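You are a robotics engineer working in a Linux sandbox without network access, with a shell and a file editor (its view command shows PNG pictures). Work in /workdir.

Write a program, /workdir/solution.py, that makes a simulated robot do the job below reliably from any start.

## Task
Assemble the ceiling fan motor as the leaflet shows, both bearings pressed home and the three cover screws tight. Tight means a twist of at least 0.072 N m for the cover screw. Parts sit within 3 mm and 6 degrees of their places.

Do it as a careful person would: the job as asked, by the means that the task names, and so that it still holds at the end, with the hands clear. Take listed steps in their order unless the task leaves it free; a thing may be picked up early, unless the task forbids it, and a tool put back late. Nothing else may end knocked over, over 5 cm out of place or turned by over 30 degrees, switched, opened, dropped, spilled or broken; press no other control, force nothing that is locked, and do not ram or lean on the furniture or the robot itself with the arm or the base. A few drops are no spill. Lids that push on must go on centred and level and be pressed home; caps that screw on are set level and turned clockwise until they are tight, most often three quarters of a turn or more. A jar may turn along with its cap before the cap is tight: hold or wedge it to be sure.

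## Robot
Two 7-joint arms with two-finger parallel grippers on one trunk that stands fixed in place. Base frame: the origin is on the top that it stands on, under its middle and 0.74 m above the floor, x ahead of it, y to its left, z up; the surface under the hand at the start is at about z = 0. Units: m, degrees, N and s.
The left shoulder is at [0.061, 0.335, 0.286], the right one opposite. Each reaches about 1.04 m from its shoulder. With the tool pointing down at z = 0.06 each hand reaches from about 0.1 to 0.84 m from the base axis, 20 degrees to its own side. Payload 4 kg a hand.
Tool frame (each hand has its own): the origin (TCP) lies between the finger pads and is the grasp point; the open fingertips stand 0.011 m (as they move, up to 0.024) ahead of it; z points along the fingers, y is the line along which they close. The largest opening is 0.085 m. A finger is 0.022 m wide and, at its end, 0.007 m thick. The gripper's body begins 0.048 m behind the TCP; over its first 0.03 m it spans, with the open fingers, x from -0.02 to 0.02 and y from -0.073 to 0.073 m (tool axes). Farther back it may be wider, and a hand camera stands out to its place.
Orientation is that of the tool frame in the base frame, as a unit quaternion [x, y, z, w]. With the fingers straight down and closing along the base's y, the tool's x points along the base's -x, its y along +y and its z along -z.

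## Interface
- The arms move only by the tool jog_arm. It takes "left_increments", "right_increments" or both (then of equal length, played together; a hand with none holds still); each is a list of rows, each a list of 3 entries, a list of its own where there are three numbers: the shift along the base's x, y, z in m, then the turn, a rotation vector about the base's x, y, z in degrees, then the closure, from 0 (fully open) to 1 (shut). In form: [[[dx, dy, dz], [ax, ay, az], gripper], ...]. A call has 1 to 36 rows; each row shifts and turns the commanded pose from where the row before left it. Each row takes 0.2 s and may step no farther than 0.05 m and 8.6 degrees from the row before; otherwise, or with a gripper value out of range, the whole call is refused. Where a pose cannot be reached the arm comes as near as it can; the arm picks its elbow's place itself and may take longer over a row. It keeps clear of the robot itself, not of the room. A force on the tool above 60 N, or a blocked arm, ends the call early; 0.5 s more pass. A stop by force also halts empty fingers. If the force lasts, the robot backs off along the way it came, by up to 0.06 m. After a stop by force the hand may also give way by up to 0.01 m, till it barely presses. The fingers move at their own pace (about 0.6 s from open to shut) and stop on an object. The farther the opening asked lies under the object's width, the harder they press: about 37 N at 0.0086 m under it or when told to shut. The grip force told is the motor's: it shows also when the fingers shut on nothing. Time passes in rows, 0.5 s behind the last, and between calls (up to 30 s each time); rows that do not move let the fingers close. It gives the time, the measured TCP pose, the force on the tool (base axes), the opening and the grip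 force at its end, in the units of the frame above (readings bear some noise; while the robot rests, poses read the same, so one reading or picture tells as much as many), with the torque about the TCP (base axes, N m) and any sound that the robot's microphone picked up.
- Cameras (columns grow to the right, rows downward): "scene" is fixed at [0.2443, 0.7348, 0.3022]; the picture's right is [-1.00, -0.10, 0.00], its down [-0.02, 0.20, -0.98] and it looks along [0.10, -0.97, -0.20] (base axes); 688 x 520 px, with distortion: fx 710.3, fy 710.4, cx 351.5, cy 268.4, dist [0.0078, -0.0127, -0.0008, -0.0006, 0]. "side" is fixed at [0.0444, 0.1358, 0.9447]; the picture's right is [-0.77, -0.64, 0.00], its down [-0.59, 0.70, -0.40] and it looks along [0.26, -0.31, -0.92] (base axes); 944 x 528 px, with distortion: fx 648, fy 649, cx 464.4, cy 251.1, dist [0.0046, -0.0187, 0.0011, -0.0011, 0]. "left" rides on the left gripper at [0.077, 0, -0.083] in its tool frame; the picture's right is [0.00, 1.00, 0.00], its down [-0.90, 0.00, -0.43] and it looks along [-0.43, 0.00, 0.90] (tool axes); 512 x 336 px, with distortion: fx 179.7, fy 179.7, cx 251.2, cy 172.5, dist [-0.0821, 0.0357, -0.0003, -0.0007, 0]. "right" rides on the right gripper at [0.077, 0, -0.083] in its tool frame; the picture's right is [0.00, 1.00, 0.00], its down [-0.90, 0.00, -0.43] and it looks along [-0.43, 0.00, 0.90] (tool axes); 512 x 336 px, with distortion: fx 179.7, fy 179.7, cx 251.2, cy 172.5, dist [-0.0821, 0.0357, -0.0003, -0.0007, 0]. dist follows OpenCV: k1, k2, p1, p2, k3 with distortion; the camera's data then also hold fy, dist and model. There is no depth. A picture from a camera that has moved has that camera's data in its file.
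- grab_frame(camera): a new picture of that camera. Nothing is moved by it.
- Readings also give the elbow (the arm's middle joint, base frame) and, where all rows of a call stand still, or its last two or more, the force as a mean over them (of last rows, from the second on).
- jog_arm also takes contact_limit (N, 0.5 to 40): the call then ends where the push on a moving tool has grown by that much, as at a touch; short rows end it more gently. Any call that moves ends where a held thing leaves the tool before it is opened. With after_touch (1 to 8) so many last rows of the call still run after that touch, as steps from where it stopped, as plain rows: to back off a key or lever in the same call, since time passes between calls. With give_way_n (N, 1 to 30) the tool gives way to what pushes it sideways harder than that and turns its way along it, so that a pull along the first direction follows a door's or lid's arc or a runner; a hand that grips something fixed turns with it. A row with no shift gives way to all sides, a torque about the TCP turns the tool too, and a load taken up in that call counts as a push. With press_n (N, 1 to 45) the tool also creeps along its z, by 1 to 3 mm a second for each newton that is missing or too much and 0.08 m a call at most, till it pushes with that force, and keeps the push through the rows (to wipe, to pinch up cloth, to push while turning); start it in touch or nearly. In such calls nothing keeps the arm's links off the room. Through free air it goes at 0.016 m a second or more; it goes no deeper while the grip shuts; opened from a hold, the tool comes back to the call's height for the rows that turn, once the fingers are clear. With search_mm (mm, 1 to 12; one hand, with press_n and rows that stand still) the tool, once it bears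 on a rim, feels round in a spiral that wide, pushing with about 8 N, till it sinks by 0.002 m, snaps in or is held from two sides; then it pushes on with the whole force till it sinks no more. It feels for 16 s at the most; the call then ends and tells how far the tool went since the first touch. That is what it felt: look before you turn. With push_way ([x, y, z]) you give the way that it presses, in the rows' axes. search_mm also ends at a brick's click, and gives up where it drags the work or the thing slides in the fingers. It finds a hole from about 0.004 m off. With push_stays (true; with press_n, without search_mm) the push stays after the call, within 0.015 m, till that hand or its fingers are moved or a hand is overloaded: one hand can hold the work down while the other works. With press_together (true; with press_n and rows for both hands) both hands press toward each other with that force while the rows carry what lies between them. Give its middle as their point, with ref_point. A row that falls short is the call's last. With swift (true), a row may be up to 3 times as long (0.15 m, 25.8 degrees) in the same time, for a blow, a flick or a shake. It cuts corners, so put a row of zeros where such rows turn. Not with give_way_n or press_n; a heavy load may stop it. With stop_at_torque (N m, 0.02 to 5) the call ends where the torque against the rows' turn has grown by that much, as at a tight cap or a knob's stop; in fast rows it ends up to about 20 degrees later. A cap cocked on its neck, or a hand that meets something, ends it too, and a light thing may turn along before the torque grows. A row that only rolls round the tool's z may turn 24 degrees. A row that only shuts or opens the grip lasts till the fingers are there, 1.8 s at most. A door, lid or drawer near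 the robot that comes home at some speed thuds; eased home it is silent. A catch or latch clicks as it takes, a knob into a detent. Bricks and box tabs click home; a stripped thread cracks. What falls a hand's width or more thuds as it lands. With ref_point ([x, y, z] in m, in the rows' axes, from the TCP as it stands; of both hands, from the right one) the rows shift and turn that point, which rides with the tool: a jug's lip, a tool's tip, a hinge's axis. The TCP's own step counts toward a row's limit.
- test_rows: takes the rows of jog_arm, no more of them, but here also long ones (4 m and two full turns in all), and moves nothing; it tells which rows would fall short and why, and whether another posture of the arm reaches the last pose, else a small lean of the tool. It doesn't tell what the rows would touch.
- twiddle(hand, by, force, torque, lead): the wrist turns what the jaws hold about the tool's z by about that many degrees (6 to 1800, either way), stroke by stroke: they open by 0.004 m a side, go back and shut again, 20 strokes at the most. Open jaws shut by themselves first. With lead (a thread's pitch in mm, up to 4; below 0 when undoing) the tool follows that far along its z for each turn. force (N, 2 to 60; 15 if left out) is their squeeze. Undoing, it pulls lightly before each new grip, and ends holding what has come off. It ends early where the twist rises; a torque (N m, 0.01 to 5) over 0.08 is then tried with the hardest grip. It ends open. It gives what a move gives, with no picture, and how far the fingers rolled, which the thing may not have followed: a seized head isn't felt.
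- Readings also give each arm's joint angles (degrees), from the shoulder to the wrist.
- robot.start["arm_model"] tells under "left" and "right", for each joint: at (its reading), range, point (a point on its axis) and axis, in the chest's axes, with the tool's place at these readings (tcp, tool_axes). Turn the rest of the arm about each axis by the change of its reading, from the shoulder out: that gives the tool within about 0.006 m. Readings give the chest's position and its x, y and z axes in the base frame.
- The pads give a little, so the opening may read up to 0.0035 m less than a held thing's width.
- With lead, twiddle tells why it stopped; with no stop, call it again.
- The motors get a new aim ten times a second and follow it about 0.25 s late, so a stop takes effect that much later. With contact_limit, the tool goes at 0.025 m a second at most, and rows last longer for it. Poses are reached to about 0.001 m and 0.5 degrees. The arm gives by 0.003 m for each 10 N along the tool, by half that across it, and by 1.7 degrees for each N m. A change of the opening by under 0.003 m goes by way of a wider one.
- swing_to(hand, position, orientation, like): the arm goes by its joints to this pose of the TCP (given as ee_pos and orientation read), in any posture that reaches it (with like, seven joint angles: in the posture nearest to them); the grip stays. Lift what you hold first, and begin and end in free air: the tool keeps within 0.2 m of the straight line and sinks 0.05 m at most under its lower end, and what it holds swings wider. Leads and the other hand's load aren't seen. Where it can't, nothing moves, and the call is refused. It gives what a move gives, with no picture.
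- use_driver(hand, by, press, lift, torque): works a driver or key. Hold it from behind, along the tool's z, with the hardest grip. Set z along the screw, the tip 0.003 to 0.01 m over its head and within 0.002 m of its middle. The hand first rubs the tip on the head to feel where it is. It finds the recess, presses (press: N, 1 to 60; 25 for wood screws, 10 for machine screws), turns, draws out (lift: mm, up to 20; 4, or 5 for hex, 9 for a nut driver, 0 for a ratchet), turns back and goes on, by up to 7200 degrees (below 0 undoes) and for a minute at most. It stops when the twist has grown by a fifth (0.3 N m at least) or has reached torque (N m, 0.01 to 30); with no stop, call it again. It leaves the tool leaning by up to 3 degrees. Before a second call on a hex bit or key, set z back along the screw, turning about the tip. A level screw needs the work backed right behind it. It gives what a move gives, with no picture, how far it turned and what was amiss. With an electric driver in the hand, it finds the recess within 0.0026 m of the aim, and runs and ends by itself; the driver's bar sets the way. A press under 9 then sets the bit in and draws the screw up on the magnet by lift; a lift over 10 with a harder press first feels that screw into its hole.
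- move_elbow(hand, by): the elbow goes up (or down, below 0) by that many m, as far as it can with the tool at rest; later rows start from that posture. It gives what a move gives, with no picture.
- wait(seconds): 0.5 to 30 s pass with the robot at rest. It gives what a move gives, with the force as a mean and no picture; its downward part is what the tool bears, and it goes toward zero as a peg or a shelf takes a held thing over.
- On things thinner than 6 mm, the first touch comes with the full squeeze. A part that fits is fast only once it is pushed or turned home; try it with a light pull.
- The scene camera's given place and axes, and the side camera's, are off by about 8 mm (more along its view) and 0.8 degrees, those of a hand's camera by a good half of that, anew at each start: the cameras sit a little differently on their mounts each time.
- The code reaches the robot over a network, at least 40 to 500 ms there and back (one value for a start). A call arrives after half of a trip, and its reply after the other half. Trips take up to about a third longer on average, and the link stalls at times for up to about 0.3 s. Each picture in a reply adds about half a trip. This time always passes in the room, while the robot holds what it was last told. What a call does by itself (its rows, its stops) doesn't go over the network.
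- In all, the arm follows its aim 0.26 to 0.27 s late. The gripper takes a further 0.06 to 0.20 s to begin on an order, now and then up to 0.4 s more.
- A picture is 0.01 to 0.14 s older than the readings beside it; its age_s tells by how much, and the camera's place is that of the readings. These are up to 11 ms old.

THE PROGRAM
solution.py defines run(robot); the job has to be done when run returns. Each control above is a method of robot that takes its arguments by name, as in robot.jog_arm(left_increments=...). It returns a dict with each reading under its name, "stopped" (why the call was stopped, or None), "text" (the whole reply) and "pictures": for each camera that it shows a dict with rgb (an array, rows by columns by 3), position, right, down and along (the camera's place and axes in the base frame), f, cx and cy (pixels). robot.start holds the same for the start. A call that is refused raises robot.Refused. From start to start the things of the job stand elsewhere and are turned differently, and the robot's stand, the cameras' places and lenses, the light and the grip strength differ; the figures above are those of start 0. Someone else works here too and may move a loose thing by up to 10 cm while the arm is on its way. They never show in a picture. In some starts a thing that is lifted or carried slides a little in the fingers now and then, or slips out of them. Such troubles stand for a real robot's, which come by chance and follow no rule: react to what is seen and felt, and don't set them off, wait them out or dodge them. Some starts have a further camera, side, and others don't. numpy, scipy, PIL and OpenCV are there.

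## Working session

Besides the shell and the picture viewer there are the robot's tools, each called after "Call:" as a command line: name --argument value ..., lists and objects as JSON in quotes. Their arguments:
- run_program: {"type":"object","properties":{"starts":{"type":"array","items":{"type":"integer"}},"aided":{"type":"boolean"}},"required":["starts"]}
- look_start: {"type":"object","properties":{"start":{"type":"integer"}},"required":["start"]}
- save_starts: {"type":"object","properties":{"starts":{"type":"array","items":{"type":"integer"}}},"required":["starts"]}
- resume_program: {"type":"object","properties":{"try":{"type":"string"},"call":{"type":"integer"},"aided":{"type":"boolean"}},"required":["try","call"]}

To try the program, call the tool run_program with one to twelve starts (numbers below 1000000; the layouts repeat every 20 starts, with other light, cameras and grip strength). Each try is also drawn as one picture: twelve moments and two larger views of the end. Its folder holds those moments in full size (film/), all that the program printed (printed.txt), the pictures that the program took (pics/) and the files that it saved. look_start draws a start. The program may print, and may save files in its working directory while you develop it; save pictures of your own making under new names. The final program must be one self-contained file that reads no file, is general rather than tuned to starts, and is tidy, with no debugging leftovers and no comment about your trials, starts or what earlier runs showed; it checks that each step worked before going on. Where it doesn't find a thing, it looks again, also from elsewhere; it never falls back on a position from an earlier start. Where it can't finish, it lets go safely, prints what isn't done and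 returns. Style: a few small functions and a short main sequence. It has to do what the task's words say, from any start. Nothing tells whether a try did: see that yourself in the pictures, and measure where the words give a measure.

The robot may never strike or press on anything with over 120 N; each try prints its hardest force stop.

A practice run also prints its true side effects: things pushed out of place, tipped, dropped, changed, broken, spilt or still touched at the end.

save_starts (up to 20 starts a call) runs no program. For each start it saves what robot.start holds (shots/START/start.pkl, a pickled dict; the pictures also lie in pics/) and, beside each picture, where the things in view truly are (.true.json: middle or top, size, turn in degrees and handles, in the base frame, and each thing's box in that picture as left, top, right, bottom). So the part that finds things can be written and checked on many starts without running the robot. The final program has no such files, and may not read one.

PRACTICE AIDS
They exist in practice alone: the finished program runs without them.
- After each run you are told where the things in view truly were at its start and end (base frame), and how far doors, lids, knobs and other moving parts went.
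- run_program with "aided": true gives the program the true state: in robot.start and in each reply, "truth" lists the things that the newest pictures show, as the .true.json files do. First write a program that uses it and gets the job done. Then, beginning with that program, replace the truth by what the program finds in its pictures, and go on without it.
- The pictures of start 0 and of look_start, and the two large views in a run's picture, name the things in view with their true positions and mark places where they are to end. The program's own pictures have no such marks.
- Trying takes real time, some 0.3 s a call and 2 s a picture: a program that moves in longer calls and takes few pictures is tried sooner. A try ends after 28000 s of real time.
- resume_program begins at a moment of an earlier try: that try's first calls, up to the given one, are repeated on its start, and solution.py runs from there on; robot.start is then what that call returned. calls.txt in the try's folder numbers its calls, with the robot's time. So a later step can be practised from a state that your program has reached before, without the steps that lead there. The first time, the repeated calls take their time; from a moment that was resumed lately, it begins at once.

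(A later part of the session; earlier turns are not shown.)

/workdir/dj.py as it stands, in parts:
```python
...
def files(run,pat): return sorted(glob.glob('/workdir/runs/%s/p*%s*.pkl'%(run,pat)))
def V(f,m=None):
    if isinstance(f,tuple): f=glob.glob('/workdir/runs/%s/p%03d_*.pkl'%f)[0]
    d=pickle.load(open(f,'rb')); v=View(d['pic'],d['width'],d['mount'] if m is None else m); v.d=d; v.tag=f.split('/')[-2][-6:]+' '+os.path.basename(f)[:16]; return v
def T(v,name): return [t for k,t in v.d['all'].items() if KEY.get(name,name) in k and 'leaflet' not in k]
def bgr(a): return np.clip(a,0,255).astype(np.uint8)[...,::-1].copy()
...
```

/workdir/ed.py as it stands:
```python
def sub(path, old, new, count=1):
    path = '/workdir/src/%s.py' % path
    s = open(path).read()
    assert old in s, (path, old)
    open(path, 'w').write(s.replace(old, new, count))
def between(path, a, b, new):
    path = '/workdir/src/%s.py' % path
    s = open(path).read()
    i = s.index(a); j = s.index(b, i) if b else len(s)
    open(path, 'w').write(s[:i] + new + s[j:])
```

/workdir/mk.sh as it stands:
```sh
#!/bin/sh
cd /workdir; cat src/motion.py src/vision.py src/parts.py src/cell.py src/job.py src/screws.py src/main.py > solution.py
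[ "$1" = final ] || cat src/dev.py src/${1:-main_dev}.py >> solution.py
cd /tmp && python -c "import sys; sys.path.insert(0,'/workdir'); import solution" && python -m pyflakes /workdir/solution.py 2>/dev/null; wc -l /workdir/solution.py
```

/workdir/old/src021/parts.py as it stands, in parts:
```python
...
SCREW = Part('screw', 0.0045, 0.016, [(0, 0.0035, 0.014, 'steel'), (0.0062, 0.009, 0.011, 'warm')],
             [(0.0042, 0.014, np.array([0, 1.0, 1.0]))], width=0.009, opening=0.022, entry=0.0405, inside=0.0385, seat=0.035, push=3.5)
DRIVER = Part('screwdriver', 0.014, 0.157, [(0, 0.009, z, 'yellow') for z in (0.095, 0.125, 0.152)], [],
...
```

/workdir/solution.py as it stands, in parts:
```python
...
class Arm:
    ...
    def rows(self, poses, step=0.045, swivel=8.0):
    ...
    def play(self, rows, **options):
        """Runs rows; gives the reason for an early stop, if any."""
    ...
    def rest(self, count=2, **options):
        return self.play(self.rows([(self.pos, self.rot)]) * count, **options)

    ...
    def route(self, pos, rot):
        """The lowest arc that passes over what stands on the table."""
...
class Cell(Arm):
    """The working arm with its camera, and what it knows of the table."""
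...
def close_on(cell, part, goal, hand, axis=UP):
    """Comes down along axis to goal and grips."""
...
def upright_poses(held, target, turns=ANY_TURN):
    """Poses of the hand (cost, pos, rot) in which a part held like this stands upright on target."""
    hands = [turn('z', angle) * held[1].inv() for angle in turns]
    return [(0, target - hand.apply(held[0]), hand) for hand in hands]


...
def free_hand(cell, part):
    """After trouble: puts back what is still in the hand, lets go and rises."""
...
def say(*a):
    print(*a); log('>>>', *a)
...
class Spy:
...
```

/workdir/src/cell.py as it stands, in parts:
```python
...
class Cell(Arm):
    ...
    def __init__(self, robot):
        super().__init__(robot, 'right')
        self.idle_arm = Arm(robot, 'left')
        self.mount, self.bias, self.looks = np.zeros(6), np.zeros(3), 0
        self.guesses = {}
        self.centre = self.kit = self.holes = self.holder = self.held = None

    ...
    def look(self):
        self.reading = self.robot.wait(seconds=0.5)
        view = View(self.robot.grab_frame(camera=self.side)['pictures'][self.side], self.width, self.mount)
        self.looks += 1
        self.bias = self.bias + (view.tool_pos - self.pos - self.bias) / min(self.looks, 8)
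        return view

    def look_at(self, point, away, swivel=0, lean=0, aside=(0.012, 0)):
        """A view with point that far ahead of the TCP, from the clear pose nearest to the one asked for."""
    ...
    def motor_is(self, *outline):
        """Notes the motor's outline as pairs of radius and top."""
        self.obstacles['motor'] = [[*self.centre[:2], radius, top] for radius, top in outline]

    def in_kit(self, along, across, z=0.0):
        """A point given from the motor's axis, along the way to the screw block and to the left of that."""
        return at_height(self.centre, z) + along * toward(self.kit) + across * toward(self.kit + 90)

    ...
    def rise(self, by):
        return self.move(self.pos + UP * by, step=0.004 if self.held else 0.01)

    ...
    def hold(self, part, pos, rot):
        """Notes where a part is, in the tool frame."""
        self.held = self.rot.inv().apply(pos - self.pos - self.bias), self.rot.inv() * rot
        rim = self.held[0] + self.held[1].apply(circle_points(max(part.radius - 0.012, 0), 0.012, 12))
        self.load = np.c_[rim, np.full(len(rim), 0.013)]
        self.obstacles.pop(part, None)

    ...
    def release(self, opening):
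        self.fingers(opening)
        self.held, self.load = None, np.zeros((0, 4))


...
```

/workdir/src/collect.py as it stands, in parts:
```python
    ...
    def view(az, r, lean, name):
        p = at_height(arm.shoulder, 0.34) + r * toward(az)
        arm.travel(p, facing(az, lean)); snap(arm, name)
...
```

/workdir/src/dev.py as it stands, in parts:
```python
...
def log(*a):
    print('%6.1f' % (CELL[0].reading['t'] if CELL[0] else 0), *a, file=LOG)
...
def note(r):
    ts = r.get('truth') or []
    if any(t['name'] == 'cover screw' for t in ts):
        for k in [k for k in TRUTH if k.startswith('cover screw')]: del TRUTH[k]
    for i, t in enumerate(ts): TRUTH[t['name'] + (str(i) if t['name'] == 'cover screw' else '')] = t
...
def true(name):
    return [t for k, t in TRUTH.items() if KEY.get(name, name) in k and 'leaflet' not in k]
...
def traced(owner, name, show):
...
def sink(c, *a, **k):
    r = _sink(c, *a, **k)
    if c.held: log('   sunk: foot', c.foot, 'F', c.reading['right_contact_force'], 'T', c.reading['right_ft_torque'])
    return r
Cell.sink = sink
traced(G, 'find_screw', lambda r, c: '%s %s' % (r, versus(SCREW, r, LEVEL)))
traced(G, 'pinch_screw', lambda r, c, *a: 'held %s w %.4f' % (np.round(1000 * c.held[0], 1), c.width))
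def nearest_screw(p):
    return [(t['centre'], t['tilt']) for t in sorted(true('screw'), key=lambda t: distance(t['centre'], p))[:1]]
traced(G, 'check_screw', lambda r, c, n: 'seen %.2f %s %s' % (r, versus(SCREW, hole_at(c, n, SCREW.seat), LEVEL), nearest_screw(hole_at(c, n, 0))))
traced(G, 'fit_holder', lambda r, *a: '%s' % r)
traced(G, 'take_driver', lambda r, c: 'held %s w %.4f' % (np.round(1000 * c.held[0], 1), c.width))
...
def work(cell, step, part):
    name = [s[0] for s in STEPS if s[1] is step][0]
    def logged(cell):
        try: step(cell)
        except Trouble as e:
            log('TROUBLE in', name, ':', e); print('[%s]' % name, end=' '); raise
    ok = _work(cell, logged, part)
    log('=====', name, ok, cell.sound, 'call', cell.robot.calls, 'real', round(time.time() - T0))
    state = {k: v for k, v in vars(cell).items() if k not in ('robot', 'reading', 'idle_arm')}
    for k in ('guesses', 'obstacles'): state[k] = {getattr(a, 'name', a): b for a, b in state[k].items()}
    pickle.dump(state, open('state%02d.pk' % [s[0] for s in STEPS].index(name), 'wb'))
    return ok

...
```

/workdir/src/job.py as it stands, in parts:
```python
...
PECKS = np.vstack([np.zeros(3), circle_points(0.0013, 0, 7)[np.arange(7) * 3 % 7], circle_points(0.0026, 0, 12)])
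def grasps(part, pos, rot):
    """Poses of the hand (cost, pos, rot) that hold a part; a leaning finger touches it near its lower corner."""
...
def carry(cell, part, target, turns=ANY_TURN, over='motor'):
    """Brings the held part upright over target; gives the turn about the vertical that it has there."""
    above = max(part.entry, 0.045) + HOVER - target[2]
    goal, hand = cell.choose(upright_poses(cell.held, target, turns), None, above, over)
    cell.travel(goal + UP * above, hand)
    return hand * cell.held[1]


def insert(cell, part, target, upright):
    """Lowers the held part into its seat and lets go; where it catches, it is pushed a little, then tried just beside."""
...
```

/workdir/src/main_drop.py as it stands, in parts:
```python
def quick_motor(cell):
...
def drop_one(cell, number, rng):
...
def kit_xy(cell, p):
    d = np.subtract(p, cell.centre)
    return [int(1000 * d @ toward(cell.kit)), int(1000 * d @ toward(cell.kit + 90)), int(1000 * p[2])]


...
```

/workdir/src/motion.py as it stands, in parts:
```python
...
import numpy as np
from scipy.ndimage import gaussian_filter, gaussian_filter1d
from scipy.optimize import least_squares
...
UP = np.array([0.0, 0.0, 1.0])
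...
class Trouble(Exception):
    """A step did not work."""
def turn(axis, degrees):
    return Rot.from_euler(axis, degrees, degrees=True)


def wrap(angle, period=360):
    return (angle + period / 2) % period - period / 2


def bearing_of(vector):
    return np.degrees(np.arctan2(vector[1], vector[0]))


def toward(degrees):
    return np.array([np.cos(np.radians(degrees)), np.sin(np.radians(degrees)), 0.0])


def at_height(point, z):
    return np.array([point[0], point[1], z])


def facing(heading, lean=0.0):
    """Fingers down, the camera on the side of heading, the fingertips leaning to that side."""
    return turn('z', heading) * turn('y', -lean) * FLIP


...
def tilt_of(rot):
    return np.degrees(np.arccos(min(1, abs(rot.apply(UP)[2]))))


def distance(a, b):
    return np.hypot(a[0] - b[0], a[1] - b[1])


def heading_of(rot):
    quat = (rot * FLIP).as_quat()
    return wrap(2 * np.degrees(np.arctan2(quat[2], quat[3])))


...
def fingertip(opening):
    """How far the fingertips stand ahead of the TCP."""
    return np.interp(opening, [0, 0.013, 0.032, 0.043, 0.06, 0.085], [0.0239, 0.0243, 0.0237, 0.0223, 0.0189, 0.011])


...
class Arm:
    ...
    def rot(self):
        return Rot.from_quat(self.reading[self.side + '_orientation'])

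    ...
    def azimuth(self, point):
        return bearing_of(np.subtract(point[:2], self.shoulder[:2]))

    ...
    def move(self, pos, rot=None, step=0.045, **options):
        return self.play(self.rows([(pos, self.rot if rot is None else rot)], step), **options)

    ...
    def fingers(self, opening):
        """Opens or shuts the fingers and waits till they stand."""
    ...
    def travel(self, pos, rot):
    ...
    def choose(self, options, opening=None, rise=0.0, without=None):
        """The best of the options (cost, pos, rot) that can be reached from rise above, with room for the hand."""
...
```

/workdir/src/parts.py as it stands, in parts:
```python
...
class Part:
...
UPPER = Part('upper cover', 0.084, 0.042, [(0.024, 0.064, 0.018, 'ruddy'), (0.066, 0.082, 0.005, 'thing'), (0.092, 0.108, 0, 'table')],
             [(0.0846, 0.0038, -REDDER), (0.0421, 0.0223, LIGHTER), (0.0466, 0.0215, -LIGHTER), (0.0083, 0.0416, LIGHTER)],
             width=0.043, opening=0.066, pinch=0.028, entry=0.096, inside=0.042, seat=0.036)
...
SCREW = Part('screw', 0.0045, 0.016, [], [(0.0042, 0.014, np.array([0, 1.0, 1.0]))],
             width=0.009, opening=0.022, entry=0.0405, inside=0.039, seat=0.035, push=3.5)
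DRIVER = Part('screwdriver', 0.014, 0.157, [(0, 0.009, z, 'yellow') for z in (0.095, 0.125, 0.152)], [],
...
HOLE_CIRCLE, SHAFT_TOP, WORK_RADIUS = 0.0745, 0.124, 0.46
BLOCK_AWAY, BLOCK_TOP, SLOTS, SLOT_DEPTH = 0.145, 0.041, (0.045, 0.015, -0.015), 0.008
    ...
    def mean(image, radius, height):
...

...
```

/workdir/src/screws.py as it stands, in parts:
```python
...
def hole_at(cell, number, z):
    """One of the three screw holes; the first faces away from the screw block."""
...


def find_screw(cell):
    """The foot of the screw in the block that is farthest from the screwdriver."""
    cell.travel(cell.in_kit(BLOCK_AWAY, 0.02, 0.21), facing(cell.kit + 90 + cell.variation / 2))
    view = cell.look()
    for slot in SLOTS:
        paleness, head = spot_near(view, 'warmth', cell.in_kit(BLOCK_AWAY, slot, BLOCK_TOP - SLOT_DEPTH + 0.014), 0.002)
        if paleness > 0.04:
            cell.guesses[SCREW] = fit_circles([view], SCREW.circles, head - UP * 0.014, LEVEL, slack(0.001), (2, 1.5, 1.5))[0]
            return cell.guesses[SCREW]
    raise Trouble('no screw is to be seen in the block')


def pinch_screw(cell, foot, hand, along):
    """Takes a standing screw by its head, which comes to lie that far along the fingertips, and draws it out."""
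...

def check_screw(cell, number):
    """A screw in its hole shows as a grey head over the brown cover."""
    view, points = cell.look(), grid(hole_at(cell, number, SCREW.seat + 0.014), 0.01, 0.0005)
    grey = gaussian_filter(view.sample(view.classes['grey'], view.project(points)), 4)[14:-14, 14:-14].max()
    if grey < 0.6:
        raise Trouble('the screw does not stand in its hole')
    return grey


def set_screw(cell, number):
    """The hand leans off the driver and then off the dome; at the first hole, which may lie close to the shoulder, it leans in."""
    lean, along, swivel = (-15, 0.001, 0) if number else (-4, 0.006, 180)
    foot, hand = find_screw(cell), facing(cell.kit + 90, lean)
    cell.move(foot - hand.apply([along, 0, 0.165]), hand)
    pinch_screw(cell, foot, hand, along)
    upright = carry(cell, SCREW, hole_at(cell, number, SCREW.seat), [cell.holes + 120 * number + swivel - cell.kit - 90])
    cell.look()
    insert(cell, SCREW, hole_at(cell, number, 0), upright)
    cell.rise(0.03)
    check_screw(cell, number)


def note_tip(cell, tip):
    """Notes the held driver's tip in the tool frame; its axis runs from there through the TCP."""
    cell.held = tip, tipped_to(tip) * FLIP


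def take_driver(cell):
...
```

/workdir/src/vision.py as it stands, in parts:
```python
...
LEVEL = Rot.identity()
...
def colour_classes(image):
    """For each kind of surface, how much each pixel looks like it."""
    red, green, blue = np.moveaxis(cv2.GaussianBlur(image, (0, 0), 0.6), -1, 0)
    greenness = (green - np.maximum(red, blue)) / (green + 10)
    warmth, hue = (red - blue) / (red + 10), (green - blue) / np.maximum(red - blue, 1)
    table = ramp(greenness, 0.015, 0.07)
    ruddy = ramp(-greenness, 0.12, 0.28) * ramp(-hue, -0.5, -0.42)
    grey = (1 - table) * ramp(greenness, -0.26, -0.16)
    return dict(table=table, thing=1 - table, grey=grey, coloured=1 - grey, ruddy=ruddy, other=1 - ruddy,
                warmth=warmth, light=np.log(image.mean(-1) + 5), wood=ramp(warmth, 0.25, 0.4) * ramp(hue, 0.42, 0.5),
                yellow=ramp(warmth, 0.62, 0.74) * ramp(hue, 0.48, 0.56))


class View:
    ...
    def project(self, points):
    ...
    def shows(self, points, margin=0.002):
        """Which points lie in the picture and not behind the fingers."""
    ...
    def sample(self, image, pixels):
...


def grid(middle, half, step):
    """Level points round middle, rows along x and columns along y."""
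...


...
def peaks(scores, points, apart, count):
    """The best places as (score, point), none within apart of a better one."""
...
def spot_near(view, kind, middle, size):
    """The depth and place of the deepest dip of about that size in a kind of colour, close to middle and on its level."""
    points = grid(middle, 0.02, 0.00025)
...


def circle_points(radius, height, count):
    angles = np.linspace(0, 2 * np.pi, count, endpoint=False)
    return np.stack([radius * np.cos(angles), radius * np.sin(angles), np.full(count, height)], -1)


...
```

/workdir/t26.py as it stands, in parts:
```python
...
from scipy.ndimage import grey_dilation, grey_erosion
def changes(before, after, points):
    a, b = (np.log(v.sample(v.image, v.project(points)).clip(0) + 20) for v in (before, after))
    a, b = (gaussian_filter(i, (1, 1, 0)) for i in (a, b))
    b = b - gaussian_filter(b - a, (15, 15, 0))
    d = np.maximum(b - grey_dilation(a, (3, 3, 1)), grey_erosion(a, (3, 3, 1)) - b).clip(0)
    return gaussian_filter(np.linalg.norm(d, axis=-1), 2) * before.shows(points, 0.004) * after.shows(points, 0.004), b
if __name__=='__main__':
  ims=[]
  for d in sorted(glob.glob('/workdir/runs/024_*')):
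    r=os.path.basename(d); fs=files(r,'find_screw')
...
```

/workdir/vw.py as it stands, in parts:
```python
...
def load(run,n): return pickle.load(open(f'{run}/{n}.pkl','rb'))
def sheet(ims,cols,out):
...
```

```bash
cd /workdir && cat > t29.py <<'EOF'
from dj import *
import json
for s in range(20):
    fs=glob.glob('/workdir/shots/%d/pics/*.true.json'%s); ts={}
    for f in fs:
        j=json.load(open(f)); j=j if isinstance(j,list) else j.get('things',j)
        for t in j: ts[t['name']]=t
    if s==0: print(list(ts))
    g=lambda k:[np.array(t.get('centre',t.get('top'))) for n,t in ts.items() if k in n and 'leaflet' not in n]
    try:
        c=g('lower')[0]; d=g('screwdriver')[0]; kit=bearing_of(d-c)+18.3
    except Exception as e: print(s,e); continue
    k=lambda p:(int(1000*(p-c)@toward(kit)),int(1000*(p-c)@toward(kit+90)))
    print(s,'c',c[:2],'kit %d'%kit,'shoulder',k(np.array([0.061,-0.335,0])),*[(n[:4],[k(p) for p in g(n)]) for n in ('upper','rotor','wound','seal','red bear','black bear','sleeve')])
EOF
python t29.py; python dj.py 2 024_start0:$(ls runs/024_start0 | grep find_screw | head -1 | cut -c2-4 | sed 's/^0*//'),1,2,5
```

```text
['rotor ring', 'wound stator', 'upper motor cover', 'grey dust seal', 'small black bearing', 'large red bearing', 'cover screw', 'yellow screwdriver', 'stator block', 'ceiling fan motor leaflet', 'lower motor cover', 'yellow sleeve', 'black sleeve', 'shielded bearing']
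0 c [ 0.36 -0.08] kit 0 shoulder (-298, -255) ('uppe', [(54, 225)]) ('roto', [(-108, -226)]) ('woun', [(70, -183)]) ('seal', [(-128, -53)]) ('red ', [(-173, 165)]) ('blac', [(-159, 85)]) ('slee', [(-40, 389), (-40, 429)])
1 c [ 0.36 -0.08] kit 0 shoulder (-298, -255) ('uppe', [(58, 221)]) ('roto', [(-155, -200)]) ('woun', [(88, -251)]) ('seal', [(105, -144)]) ('red ', [(-155, -11)]) ('blac', [(-120, 181)]) ('slee', [(-40, 389), (-40, 429), (-40, 469)])
2 c [ 0.36 -0.38] kit 0 shoulder (-299, 44) ('uppe', [(62, 238)]) ('roto', [(-172, -212)]) ('woun', [(99, -228)]) ('seal', [(-208, -1)]) ('red ', [(-152, 149)]) ('blac', [(-72, 195)]) ('slee', [(-40, 389), (-40, 429), (-40, 469), (-40, 449)])
3 c [ 0.523 -0.297] kit 45 shoulder (-353, 300) ('uppe', [(-8, 200)]) ('roto', [(-195, -261)]) ('woun', [(91, -162)]) ('seal', [(-59, -155)]) ('red ', [(-193, -74)]) ('blac', [(-219, 31)]) ('slee', [(-39, 390), (-39, 429), (-39, 469)])
4 c [ 0.36 -0.08] kit 0 shoulder (-298, -255) ('uppe', [(8, 224)]) ('roto', [(-96, -214)]) ('woun', [(112, -293)]) ('seal', [(-257, -166)]) ('red ', [(-130, -65)]) ('blac', [(-201, 122)]) ('slee', [(-40, 389), (-40, 429), (-40, 449)])
5 c [ 0.36 -0.08] kit 0 shoulder (-298, -255) ('uppe', [(-73, 217)]) ('roto', [(-141, -181)]) ('woun', [(85, -291)]) ('seal', [(75, -129)]) ('red ', [(-148, 68)]) ('blac', [(-235, 22)]) ('slee', [(-40, 389), (-40, 429), (-40, 469)])
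6 c [ 0.523 -0.297] kit 45 shoulder (-353, 300) ('uppe', [(31, 193)]) ('roto', [(-212, -204)]) ('woun', [(76, -265)]) ('seal', [(-241, -31)]) ('red ', [(-134, 214)]) ('blac', [(-109, 330)]) ('slee', [(-39, 390), (-39, 429), (-39, 469)])
7 c [ 0.36 -0.38] kit 0 shoulder (-299, 44) ('uppe', [(2, 257)]) ('roto', [(-187, -219)]) ('woun', [(77, -225)]) ('seal', [(-182, 9)]) ('red ', [(-179, 255)]) ('blac', [(-169, 124)]) ('slee', [(-40, 389), (-40, 429), (-40, 469)])
8 c [ 0.36 -0.38] kit 0 shoulder (-299, 44) ('uppe', [(50, 202)]) ('roto', [(-196, -190)]) ('woun', [(55, -228)]) ('seal', [(-226, -18)]) ('red ', [(-186, 67)]) ('blac', [(-109, 141)]) ('slee', [(-40, 389), (-40, 429), (-40, 469)])
9 c [ 0.523 -0.297] kit 45 shoulder (-353, 300) ('uppe', [(33, 228)]) ('roto', [(-181, -274)]) ('woun', [(78, -222)]) ('seal', [(-124, -84)]) ('red ', [(-258, 168)]) ('blac', [(-178, 121)]) ('slee', [])
10 c [ 0.36 -0.08] kit 0 shoulder (-298, -255) ('uppe', [(70, 209)]) ('roto', [(-90, -209)]) ('woun', [(84, -289)]) ('seal', [(-210, -51)]) ('red ', [(-98, 125)]) ('blac', [(-115, 323)]) ('slee', [(-40, 389), (-40, 429), (-40, 469)])
11 c [ 0.36 -0.08] kit 0 shoulder (-298, -255) ('uppe', [(51, 234)]) ('roto', [(-67, -225)]) ('woun', [(96, -181)]) ('seal', [(-247, 33)]) ('red ', [(-138, 234)]) ('blac', [(-133, -44)]) ('slee', [(-40, 389), (-40, 429), (-40, 469)])
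12 c [ 0.36 -0.08] kit 0 shoulder (-298, -255) ('uppe', [(6, 242)]) ('roto', [(-123, -216)]) ('woun', [(52, -228)]) ('seal', [(-220, -53)]) ('red ', [(-239, 195)]) ('blac', [(-173, 128)]) ('slee', [(-40, 389), (-40, 429), (-40, 469)])
13 c [ 0.36 -0.08] kit 0 shoulder (-298, -255) ('uppe', [(47, 252)]) ('roto', [(-136, -177)]) ('woun', [(14, -196)]) ('seal', [(-150, 1)]) ('red ', [(-185, 64)]) ('blac', [(-121, 111)]) ('slee', [(-40, 389), (-40, 429), (-40, 469)])
14 c [ 0.523 -0.297] kit 45 shoulder (-353, 300) ('uppe', [(39, 223)]) ('roto', [(-246, -225)]) ('woun', [(102, -307)]) ('seal', [(-74, -118)]) ('red ', [(-187, 267)]) ('blac', [(-167, 19)]) ('slee', [(-39, 390), (-39, 429), (-39, 469), (-39, 449), (-40, 509)])
15 c [ 0.36 -0.08] kit 0 shoulder (-298, -255) ('uppe', [(63, 220)]) ('roto', [(-124, -204)]) ('woun', [(83, -172)]) ('seal', [(-123, -64)]) ('red ', [(-104, 166)]) ('blac', [(-200, 35)]) ('slee', [(-40, 389), (-40, 429), (-40, 449)])
16 c [ 0.36 -0.08] kit 0 shoulder (-298, -255) ('uppe', [(39, 242)]) ('roto', [(-94, -198)]) ('woun', [(84, -156)]) ('seal', [(-143, 103)]) ('red ', [(-117, 157)]) ('blac', [(-165, -29)]) ('slee', [(-40, 389), (-40, 429), (-40, 449)])
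17 list index out of range
18 c [ 0.36 -0.13] kit 0 shoulder (-298, -205) ('uppe', [(46, 243)]) ('roto', [(-75, -231)]) ('woun', [(99, -230)]) ('seal', [(138, -104)]) ('red ', [(-158, 302)]) ('blac', [(74, -124)]) ('slee', [(-40, 389)])
19 c [ 0.36 -0.08] kit 0 shoulder (-298, -255) ('uppe', [(63, 261)]) ('roto', [(-173, -140)]) ('woun', [(67, -277)]) ('seal', [(-66, 122)]) ('red ', [(-150, 194)]) ('blac', [(-122, -36)]) ('slee', [(-40, 389), (-40, 429), (-40, 469)])
```

View /workdir/v/a.png

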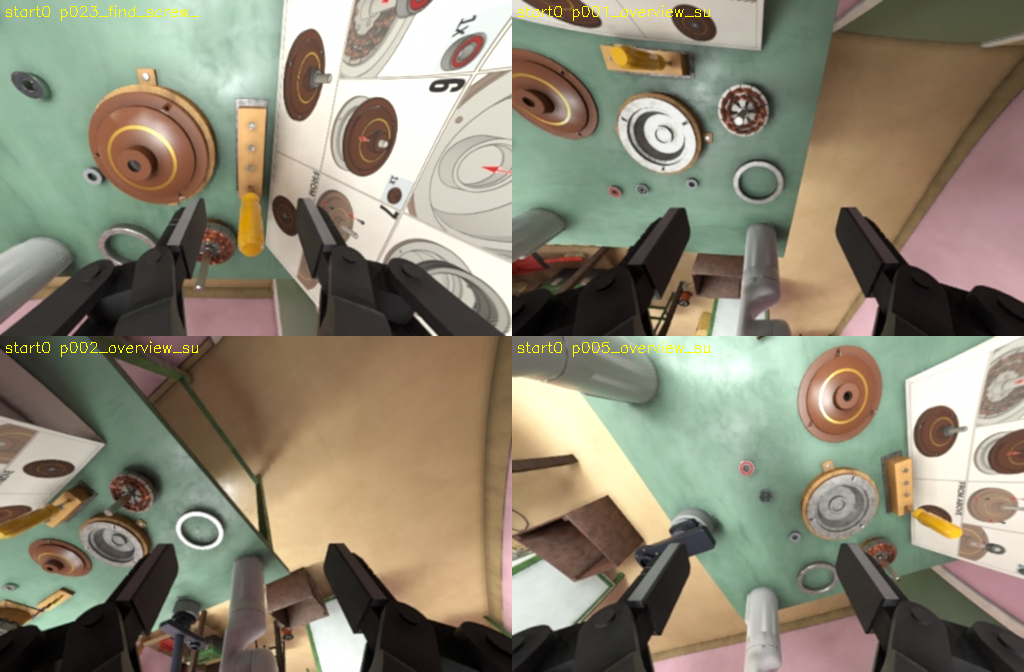

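```bash
cd /workdir && cat > t30.py <<'EOF'
from dj import *
ims=[]
for d in sorted(glob.glob('/workdir/runs/024_*')):
    r=os.path.basename(d)
    for f in files(r,'near')[::3]+files(r,'near')[1::3]:
        v=V(f)
        aim=v.tool_pos+v.tool_rot.apply([0.012,0,0.09])
        ts=[t for t in T(v,'screw') if t['centre'][2]<0.012 and distance(t['centre'],aim)<0.05]
        if not ts: continue
        p=np.array(ts[0]['centre']); P=grid(at_height(p,0.004),0.02,0.0004)
        im=v.sample(v.image,v.project(P)); th=v.sample(v.classes['thing'],v.project(P))
        a=np.log(im.clip(0)+20); df=np.linalg.norm(a-np.median(a,(0,1)),axis=-1)
        ch=a-a.mean(-1,keepdims=True); dc=np.linalg.norm(ch-np.median(ch,(0,1)),axis=-1)
        print(r,os.path.basename(f)[:4],ts[0]['tilt'],ts[0]['yaw'],p)
        row=[bgr(im*1.3),bgr(np.repeat(th[...,None],3,-1)*255),bgr(np.repeat(df[...,None],3,-1)*255),bgr(np.repeat(dc[...,None],3,-1)*1200)]
        ims+= [cv2.resize(i,None,fx=1.5,fy=1.5) for i in row]
sheet(ims,12,'/workdir/v/a.png')
EOF
python t30.py
```

```text
024_start0 p032 78 -20.0 [0.502 0.037 0.004]
024_start0 p033 78 -20.0 [0.502 0.037 0.004]
024_start12 p027 92 -125.0 [ 0.531 -0.023  0.005]
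024_start12 p028 92 -125.0 [ 0.531 -0.023  0.005]
024_start18 p026 78 -177.0 [ 0.536 -0.09   0.004]
024_start18 p027 78 -177.0 [ 0.536 -0.09   0.004]
024_start2 p026 78 59.0 [ 0.533 -0.299  0.004]
024_start2 p027 78 59.0 [ 0.533 -0.299  0.004]
024_start26 p026 123 -45.0 [ 0.603 -0.136  0.008]
024_start26 p027 123 -45.0 [ 0.603 -0.136  0.008]
024_start29 p029 78 -99.0 [ 0.552 -0.117  0.003]
024_start29 p030 78 -99.0 [ 0.552 -0.117  0.003]
024_start31 p030 180 77.0 [0.501 0.025 0.008]
024_start31 p031 180 77.0 [0.501 0.025 0.008]
024_start8 p037 78 -61.0 [ 0.467 -0.342  0.004]
024_start8 p038 78 -61.0 [ 0.467 -0.342  0.004]
```

View /workdir/v/a.png

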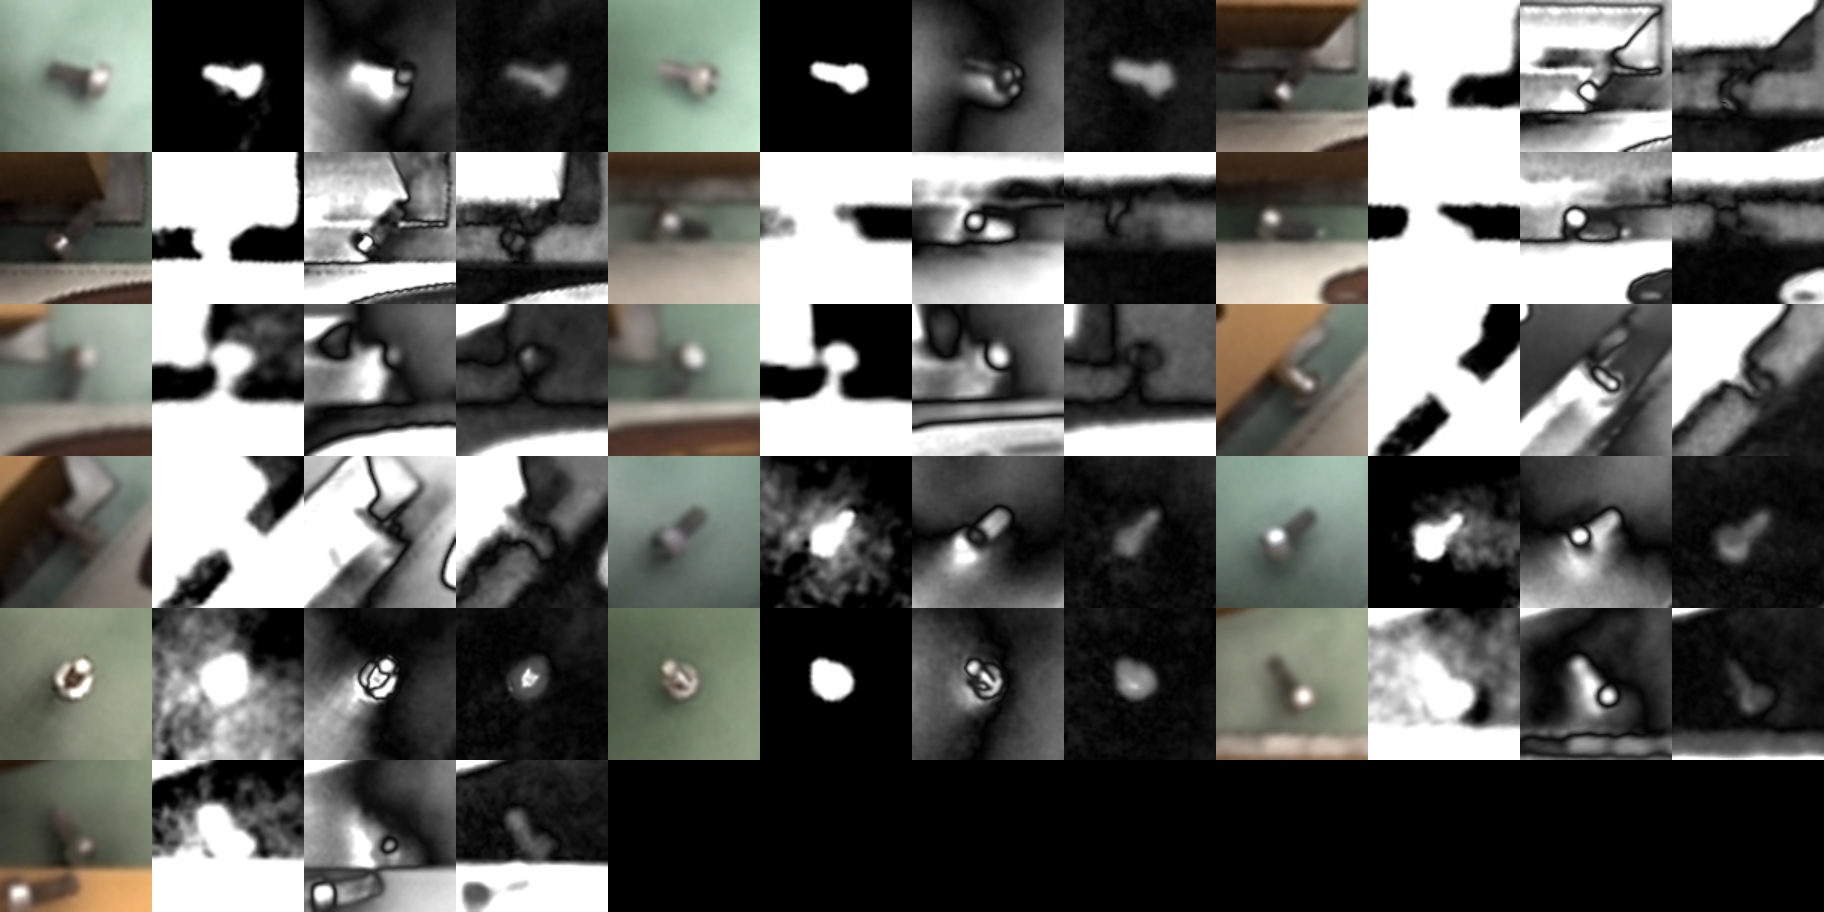

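```bash
cd /workdir && cat > src/stray.py <<'EOF'


WIDE_OPENING, LOW_LEAN = 0.03, 60
LYING = turn('y', -78)


def kit_views(cell):
    """Three views that together show the motor, the table round it and, last, the screw block."""
    cell.opening, views = SCREW.opening, []
    for along, across, swivel in ((0.06, -0.02, -90), (-0.03, 0.13, 90), (BLOCK_AWAY, 0.02, 90)):
        cell.travel(cell.in_kit(along, across, 0.21), facing(cell.kit + swivel))
        views.append(cell.look())
    return views


def outline_kit(cell, number):
    """Notes the motor, the block and the other screws closely enough to put a finger beside them."""
    cell.motor_is((0.1, 0.022), (0.085, 0.042), (0.066, 0.047), (0.06, 0.052), (0.052, 0.058), (0.022, 0.078), (0.01, SHAFT_TOP))
    cell.obstacles['block'] = [[*cell.in_kit(BLOCK_AWAY + along, across)[:2], 0.01, BLOCK_TOP]
                               for along in (-0.008, 0, 0.008) for across in np.linspace(-0.052, 0.052, 14)]
    others = [hole_at(cell, n, 0) if n < number else cell.in_kit(BLOCK_AWAY, SLOTS[n]) for n in {0, 1, 2} - {number}]
    cell.obstacles['screws'] = [[*other[:2], SCREW.radius, 0.05] for other in others]


def find_stray(cell):
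    """The ground under the screw: where the kit looks changed since it was taken, or else at its slot."""
    points, slot = grid(cell.in_kit(0.03, 0.07), 0.2, 0.001), at_height(cell.guesses[SCREW], BLOCK_TOP)
    for x, y, radius, top in cell.obstacles['motor'] + cell.obstacles['block']:
        points[..., 2] = np.maximum(points[..., 2], top * (np.hypot(points[..., 0] - x, points[..., 1] - y) < radius))
    change = sum(changes(before, after, points + UP * 0.004) for before, after in zip(cell.before, kit_views(cell)))
    change *= (np.linalg.norm((points - slot)[..., :2], axis=-1) > 0.008) & ((points - cell.centre) @ toward(cell.kit) < 0.19)
    strength, ground = peaks(change, points, 0, 1)[0]
    return ground if strength > 0.35 else slot


def grab(cell, options):
    """Closes on a stray screw with the fingertips on the ground beside it, and lifts it."""
    goal, hand = cell.choose(options, WIDE_OPENING, 0.03)
    cell.opening = WIDE_OPENING
    cell.travel(goal + UP * 0.03, hand)
    cell.aim(goal + UP * 0.008)
    cell.sink(0.02, 3)
    cell.rise(0.001)
    cell.fingers(0)
    if not 0.003 < cell.width < 0.018 or cell.rise(0.03):
        raise Trouble('the fingers missed the stray screw')


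def lay_down(cell, spot, hand):
    goal = spot - hand.apply([0, 0, fingertip(0)])
    cell.travel(goal + UP * 0.04, hand)
    cell.sink(0.045, 3, 0.003)
    cell.rise(0.001)
    cell.release(WIDE_OPENING)
    cell.rise(0.04)


def low_grasp(head, heading):
    """The pose (cost, pos, rot) that takes a lying screw by its head, the hand leaning low behind it."""
    hand = facing(heading, LOW_LEAN)
    return 0, at_height(head, 0.0044) - hand.apply([-0.0084, 0, 0.0213]), hand


def lay_out(cell, ground, spot):
    """Lays a stray screw on a free spot so that it points a way that suits the arm; gives its head and that way."""
    _, low = cell.choose([low_grasp(spot, cell.azimuth(spot) + swivel) for swivel in (-70, 70)], WIDE_OPENING, 0.03)
    heading = None
    for _ in range(5):
        if heading is None:
            grab(cell, [(cost + 500 * np.linalg.norm(offset), pos, hand) for offset in 3 * PECKS[:8]
                        for cost, pos, hand in grasps(SCREW, ground + offset + UP * 0.003, LEVEL)])
            lay_down(cell, spot, low)
        else:
            grab(cell, [(0, ground + UP * fingertip(0), facing(heading + flip)) for flip in (0, 180)])
            lay_down(cell, spot, turn('z', heading_of(low) - heading) * cell.rot)
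        ground, heading = fit_lying(cell.look_at(spot, 0.05, aside=(0.077, 0)), spot)
        if heading is not None and abs(wrap(heading - heading_of(low))) < 20:
            return ground, heading
    raise Trouble('the stray screw does not lie well')


def recover_screw(cell, number):
    """Brings a screw that was lost back into its slot in the block."""
    outline_kit(cell, number)
    spot = at_height(cell.centre, 0) + 0.19 * toward(bearing_of(cell.guesses[UPPER] - cell.centre))
    head, heading = lay_out(cell, find_stray(cell), spot)
    grab(cell, [low_grasp(head, heading)])
    lying = turn('z', heading) * LYING
    cell.hold(SCREW, cell.foot + cell.rot.apply([-0.0084, 0, 0.0213]) - lying.apply(UP) * 0.014, lying)
    insert(cell, SCREW, cell.guesses[SCREW], carry(cell, SCREW, cell.guesses[SCREW], [cell.kit + 90], 'block'))
    cell.move(cell.pos - 0.1 * cell.rot.apply(UP), step=0.02)
EOF
python - <<'EOF'
from ed import *
sub('motion', "from scipy.ndimage import gaussian_filter, gaussian_filter1d", "from scipy.ndimage import gaussian_filter, gaussian_filter1d, grey_dilation, grey_erosion")
sub('vision', "def circle_points(", '''def changes(before, after, points):
    """At each grid point, how much two views from one pose differ, beyond a slight shift and a change of shade."""
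    old, new = (gaussian_filter(np.log(view.sample(view.image, view.project(points)).clip(0) + 20), (1, 1, 0)) for view in (before, after))
    new = new - gaussian_filter(new - old, (15, 15, 0))
    excess = np.maximum(new - grey_dilation(old, (3, 3, 1)), grey_erosion(old, (3, 3, 1)) - new).clip(0)
    return gaussian_filter(np.linalg.norm(excess, axis=-1), 2) * before.shows(points, 0.004) * after.shows(points, 0.004)


def circle_points(''')
sub('vision', "warmth=warmth, light=", "greenness=greenness, warmth=warmth, light=")
with open('/workdir/src/parts.py', 'a') as f: f.write('''

def fit_lying(view, spot):
    """The ground under the head of a screw near spot, seen from above, and the way it points, or None if it stands."""
    points, pattern = grid(spot + UP * 0.004, 0.06, 0.0004), grid(np.zeros(3), 0.018, 0.0004)
    image, fits = -view.sample(view.classes['greenness'], view.project(points)), []
    for heading in [None, *range(0, 360, 4)]:
        along, across = pattern @ toward(heading or 0), abs(pattern @ toward((heading or 0) + 90))
        shape = np.hypot(along, across) < 0.0047
        if heading is not None:
            shape = shape & (abs(along) < 0.003) | (abs(along - 0.007) < 0.007) & (across < 0.0025)
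        scores = cv2.matchTemplate(image, gaussian_filter(np.float32(shape), 2), cv2.TM_CCOEFF_NORMED)
        fits.append((*peaks(scores, points[45:-45, 45:-45], 0, 1)[0], heading))
    score, head, heading = max(fits, key=lambda fit: fit[0])
    if score < 0.6:
        raise Trouble('the stray screw is not to be seen')
    return at_height(head, 0), heading
''')
sub('parts', "entry=0.0405, inside=0.039,", "entry=0.0405, inside=0.0385,")
sub('cell', "self.centre = self.kit = self.holes = self.holder = self.held = None", "self.centre = self.kit = self.holes = self.holder = self.held = self.before = None")
between('screws', "def find_screw(cell):", "    for slot in SLOTS:", '''def find_screw(cell, view):
    """The foot of the screw in the block that is farthest from the screwdriver."""
''')
between('screws', "def check_screw(", "def note_tip(", '''def check_screw(cell, number):
    """A screw in its hole shows as a pale head right over it."""
    over_hole = hole_at(cell, number, SCREW.seat + 0.014)
    paleness, head = spot_near(cell.look(), 'warmth', over_hole, 0.0025)
    if paleness < 0.05 or distance(head, over_hole) > 0.0035:
        raise Trouble('the screw does not stand in its hole')
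    return paleness, np.round(1000 * (head - over_hole)[:2], 1)


def set_screw(cell, number):
    """The hand leans off the driver and then off the dome; at the first hole, which may lie close to the shoulder, it leans in."""
    if cell.before:
        recover_screw(cell, number)
    views = kit_views(cell)
    foot = find_screw(cell, views[-1])
    lean, along, swivel = (-15, 0.001, 0) if number else (-4, 0.006, 180)
    hand, cell.before = facing(cell.kit + 90, lean), cell.before or views
    cell.move(foot - hand.apply([along, 0, 0.165]), hand)
    pinch_screw(cell, foot, hand, along)
    upright = carry(cell, SCREW, hole_at(cell, number, SCREW.seat), [cell.holes + 120 * number + swivel - cell.kit - 90])
    insert(cell, SCREW, hole_at(cell, number, 0), upright)
    cell.rise(0.03)
    check_screw(cell, number)
    cell.before = None


''')
sub('dev', "traced(G, 'find_screw', lambda r, c:", "traced(G, 'find_screw', lambda r, c, v:")
sub('dev', "'seen %.2f %s %s' % (r, versus", "'seen %.2f %s %s %s' % (*r, versus")
sub('dev', "('robot', 'reading', 'idle_arm')", "('robot', 'reading', 'idle_arm', 'before')")
sub('dev', "traced(G, 'fit_holder',", """def kit_xy(c, p):
    d = np.subtract(p, c.centre)
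    return [int(1000 * d @ toward(c.kit)), int(1000 * d @ toward(c.kit + 90)), int(1000 * p[2])]
def screws(c): return [(kit_xy(c, t['centre']), t['tilt']) for t in true('screw')]
def in_hand(c):
    if not c.robot.start.get('truth'): return ''
    note(c.robot.grab_frame(camera='right'))
    return [(np.round(1000 * c.rot.inv().apply(t['centre'] - c.pos - c.bias), 1), t['tilt']) for t in sorted(true('screw'), key=lambda t: np.linalg.norm(t['centre'] - c.pos))[:1]]
traced(G, 'find_stray', lambda r, c: '%s %s' % (kit_xy(c, r), screws(c)))
traced(G, 'grab', lambda r, c, o: 'w %.4f roll %d tilt %d %s' % (c.width, wrap(heading_of(c.rot) - c.azimuth(c.pos)), tilt_of(c.rot), in_hand(c)))
traced(G, 'lay_down', lambda r, c, s, h: 'heading %d tilt %d' % (heading_of(h), tilt_of(h)))
traced(G, 'fit_lying', lambda r, v, s: 'off %s heading %s true %s' % (np.round(1000 * (r[0] - s)[:2], 1), r[1], [(np.round(1000 * (np.array(p) - r[0] - 0.0059 * (r[1] is not None) * toward(r[1] or 0)), 1), t) for p, t in nearest_screw(r[0])]))
traced(G, 'recover_screw', lambda r, c, n: 'done')
traced(G, 'fit_holder',""")
EOF
sed -i 's#src/screws.py src/main.py#src/screws.py src/stray.py src/main.py#' mk.sh
cat > t31.py <<'EOF'
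from dj import *
ims=[]
for r,n in (('024_start0',32),('024_start0',33),('024_start29',29),('024_start29',30),('024_start31',30),('024_start31',31)):
    v=V((r,n)); aim=v.tool_pos+v.tool_rot.apply([0.012,0,0.09])
    t=min(T(v,'screw'),key=lambda t:np.linalg.norm(t['centre']-aim)); p=np.array(t['centre'])
    t0=time.time()
    try: h,a=fit_lying(v,at_height(p,0)+0.02*toward(v.d['kit']+110))
    except Trouble as e: print(r,e); continue
    print(r,np.round(1000*(h+0.0059*(a is not None)*toward(a or 0)-p),1),a,t['yaw'],time.time()-t0)
EOF
python t31.py
```

```text
024_start0 [ 0.6  0.6 -4. ] 256 -20.0 0.46022987365722656
024_start0 [-0.6  0.2 -4. ] 256 -20.0 0.6577517986297607
024_start29 [ 1.7 -2.  -3. ] None -99.0 0.4310760498046875
024_start29 [-0.1  0.3 -3. ] 120 -99.0 0.43820762634277344
024_start31 [-1.1 -0.9 -8. ] None 77.0 0.4798243045806885
024_start31 [-0.7 -1.3 -8. ] None 77.0 0.4564931392669678
```

```bash
cd /workdir && python - <<'EOF'
from ed import *
between('main_drop', "def drop_one(", None, '''def drop_one(cell, number, rng):
    lean, along, swivel = (-15, 0.001, 0) if number else (-4, 0.006, 180)
    cell.before = kit_views(cell)
    foot, hand = find_screw(cell, cell.before[-1]), facing(cell.kit + 90, lean)
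    cell.move(foot - hand.apply([along, 0, 0.165]), hand)
    goal, back = foot + UP * 0.014 - hand.apply([along, 0, 0.0216]), -hand.apply(UP)
    cell.opening = SCREW.opening
    cell.move(goal + 0.025 * back, hand)
    close_on(cell, SCREW, goal, hand, back)
    cell.hold(SCREW, foot, LEVEL)
    cell.rise(0.014)
    far = rng.random() < 0.5
    cell.move(cell.pos + (0.1 if far else rng.uniform(0.0, 0.08)) * back, step=0.02)
    if far:
        goal, hand = cell.choose(upright_poses(cell.held, hole_at(cell, number, SCREW.seat), [cell.holes + 120 * number + swivel - cell.kit - 90]), None, 0.045, 'motor')
        poses = cell.route(goal + UP * 0.045, hand)
        cell.play(cell.rows(poses[:int(len(poses) * rng.uniform(0.3, 1))], 0.021))
    where = cell.foot
    cell.release(0.014); cell.rest(8); cell.rise(0.05)
    return where


def run(robot):
    cell = Cell(Spy(robot))
    rng = np.random.default_rng(SEED + int(1e4 * abs(robot.start['right_ee_pos'][0] + robot.start['right_contact_force'][0] + robot.start['left_contact_force'][1])))
    try:
        quick_motor(cell)
        for number in range(3):
            try:
                where = drop_one(cell, number, rng)
            except Trouble as e:
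                say('trouble', e); cell.release(0.022); cell.rise(0.1); where = cell.foot
            log('DROP', kit_xy(cell, where))
            for cell.variation in (0, 30, -30):
                try:
                    set_screw(cell, number); say(number, 'ok', cell.reading['t']); break
                except (Trouble, cell.robot.Refused) as e:
                    say(number, 'Trouble', e); free_hand(cell, SCREW)
            else: break
            cell.variation = 0
    except Exception: say(traceback.format_exc()[-600:])
SEED = 1
''')
EOF
./mk.sh main_drop; python lint.py solution.py | grep -v "unused local"
```

```text
1539 /workdir/solution.py
unused globals ['functools', 'partial', 'restore', 'show', 'tighten']
```

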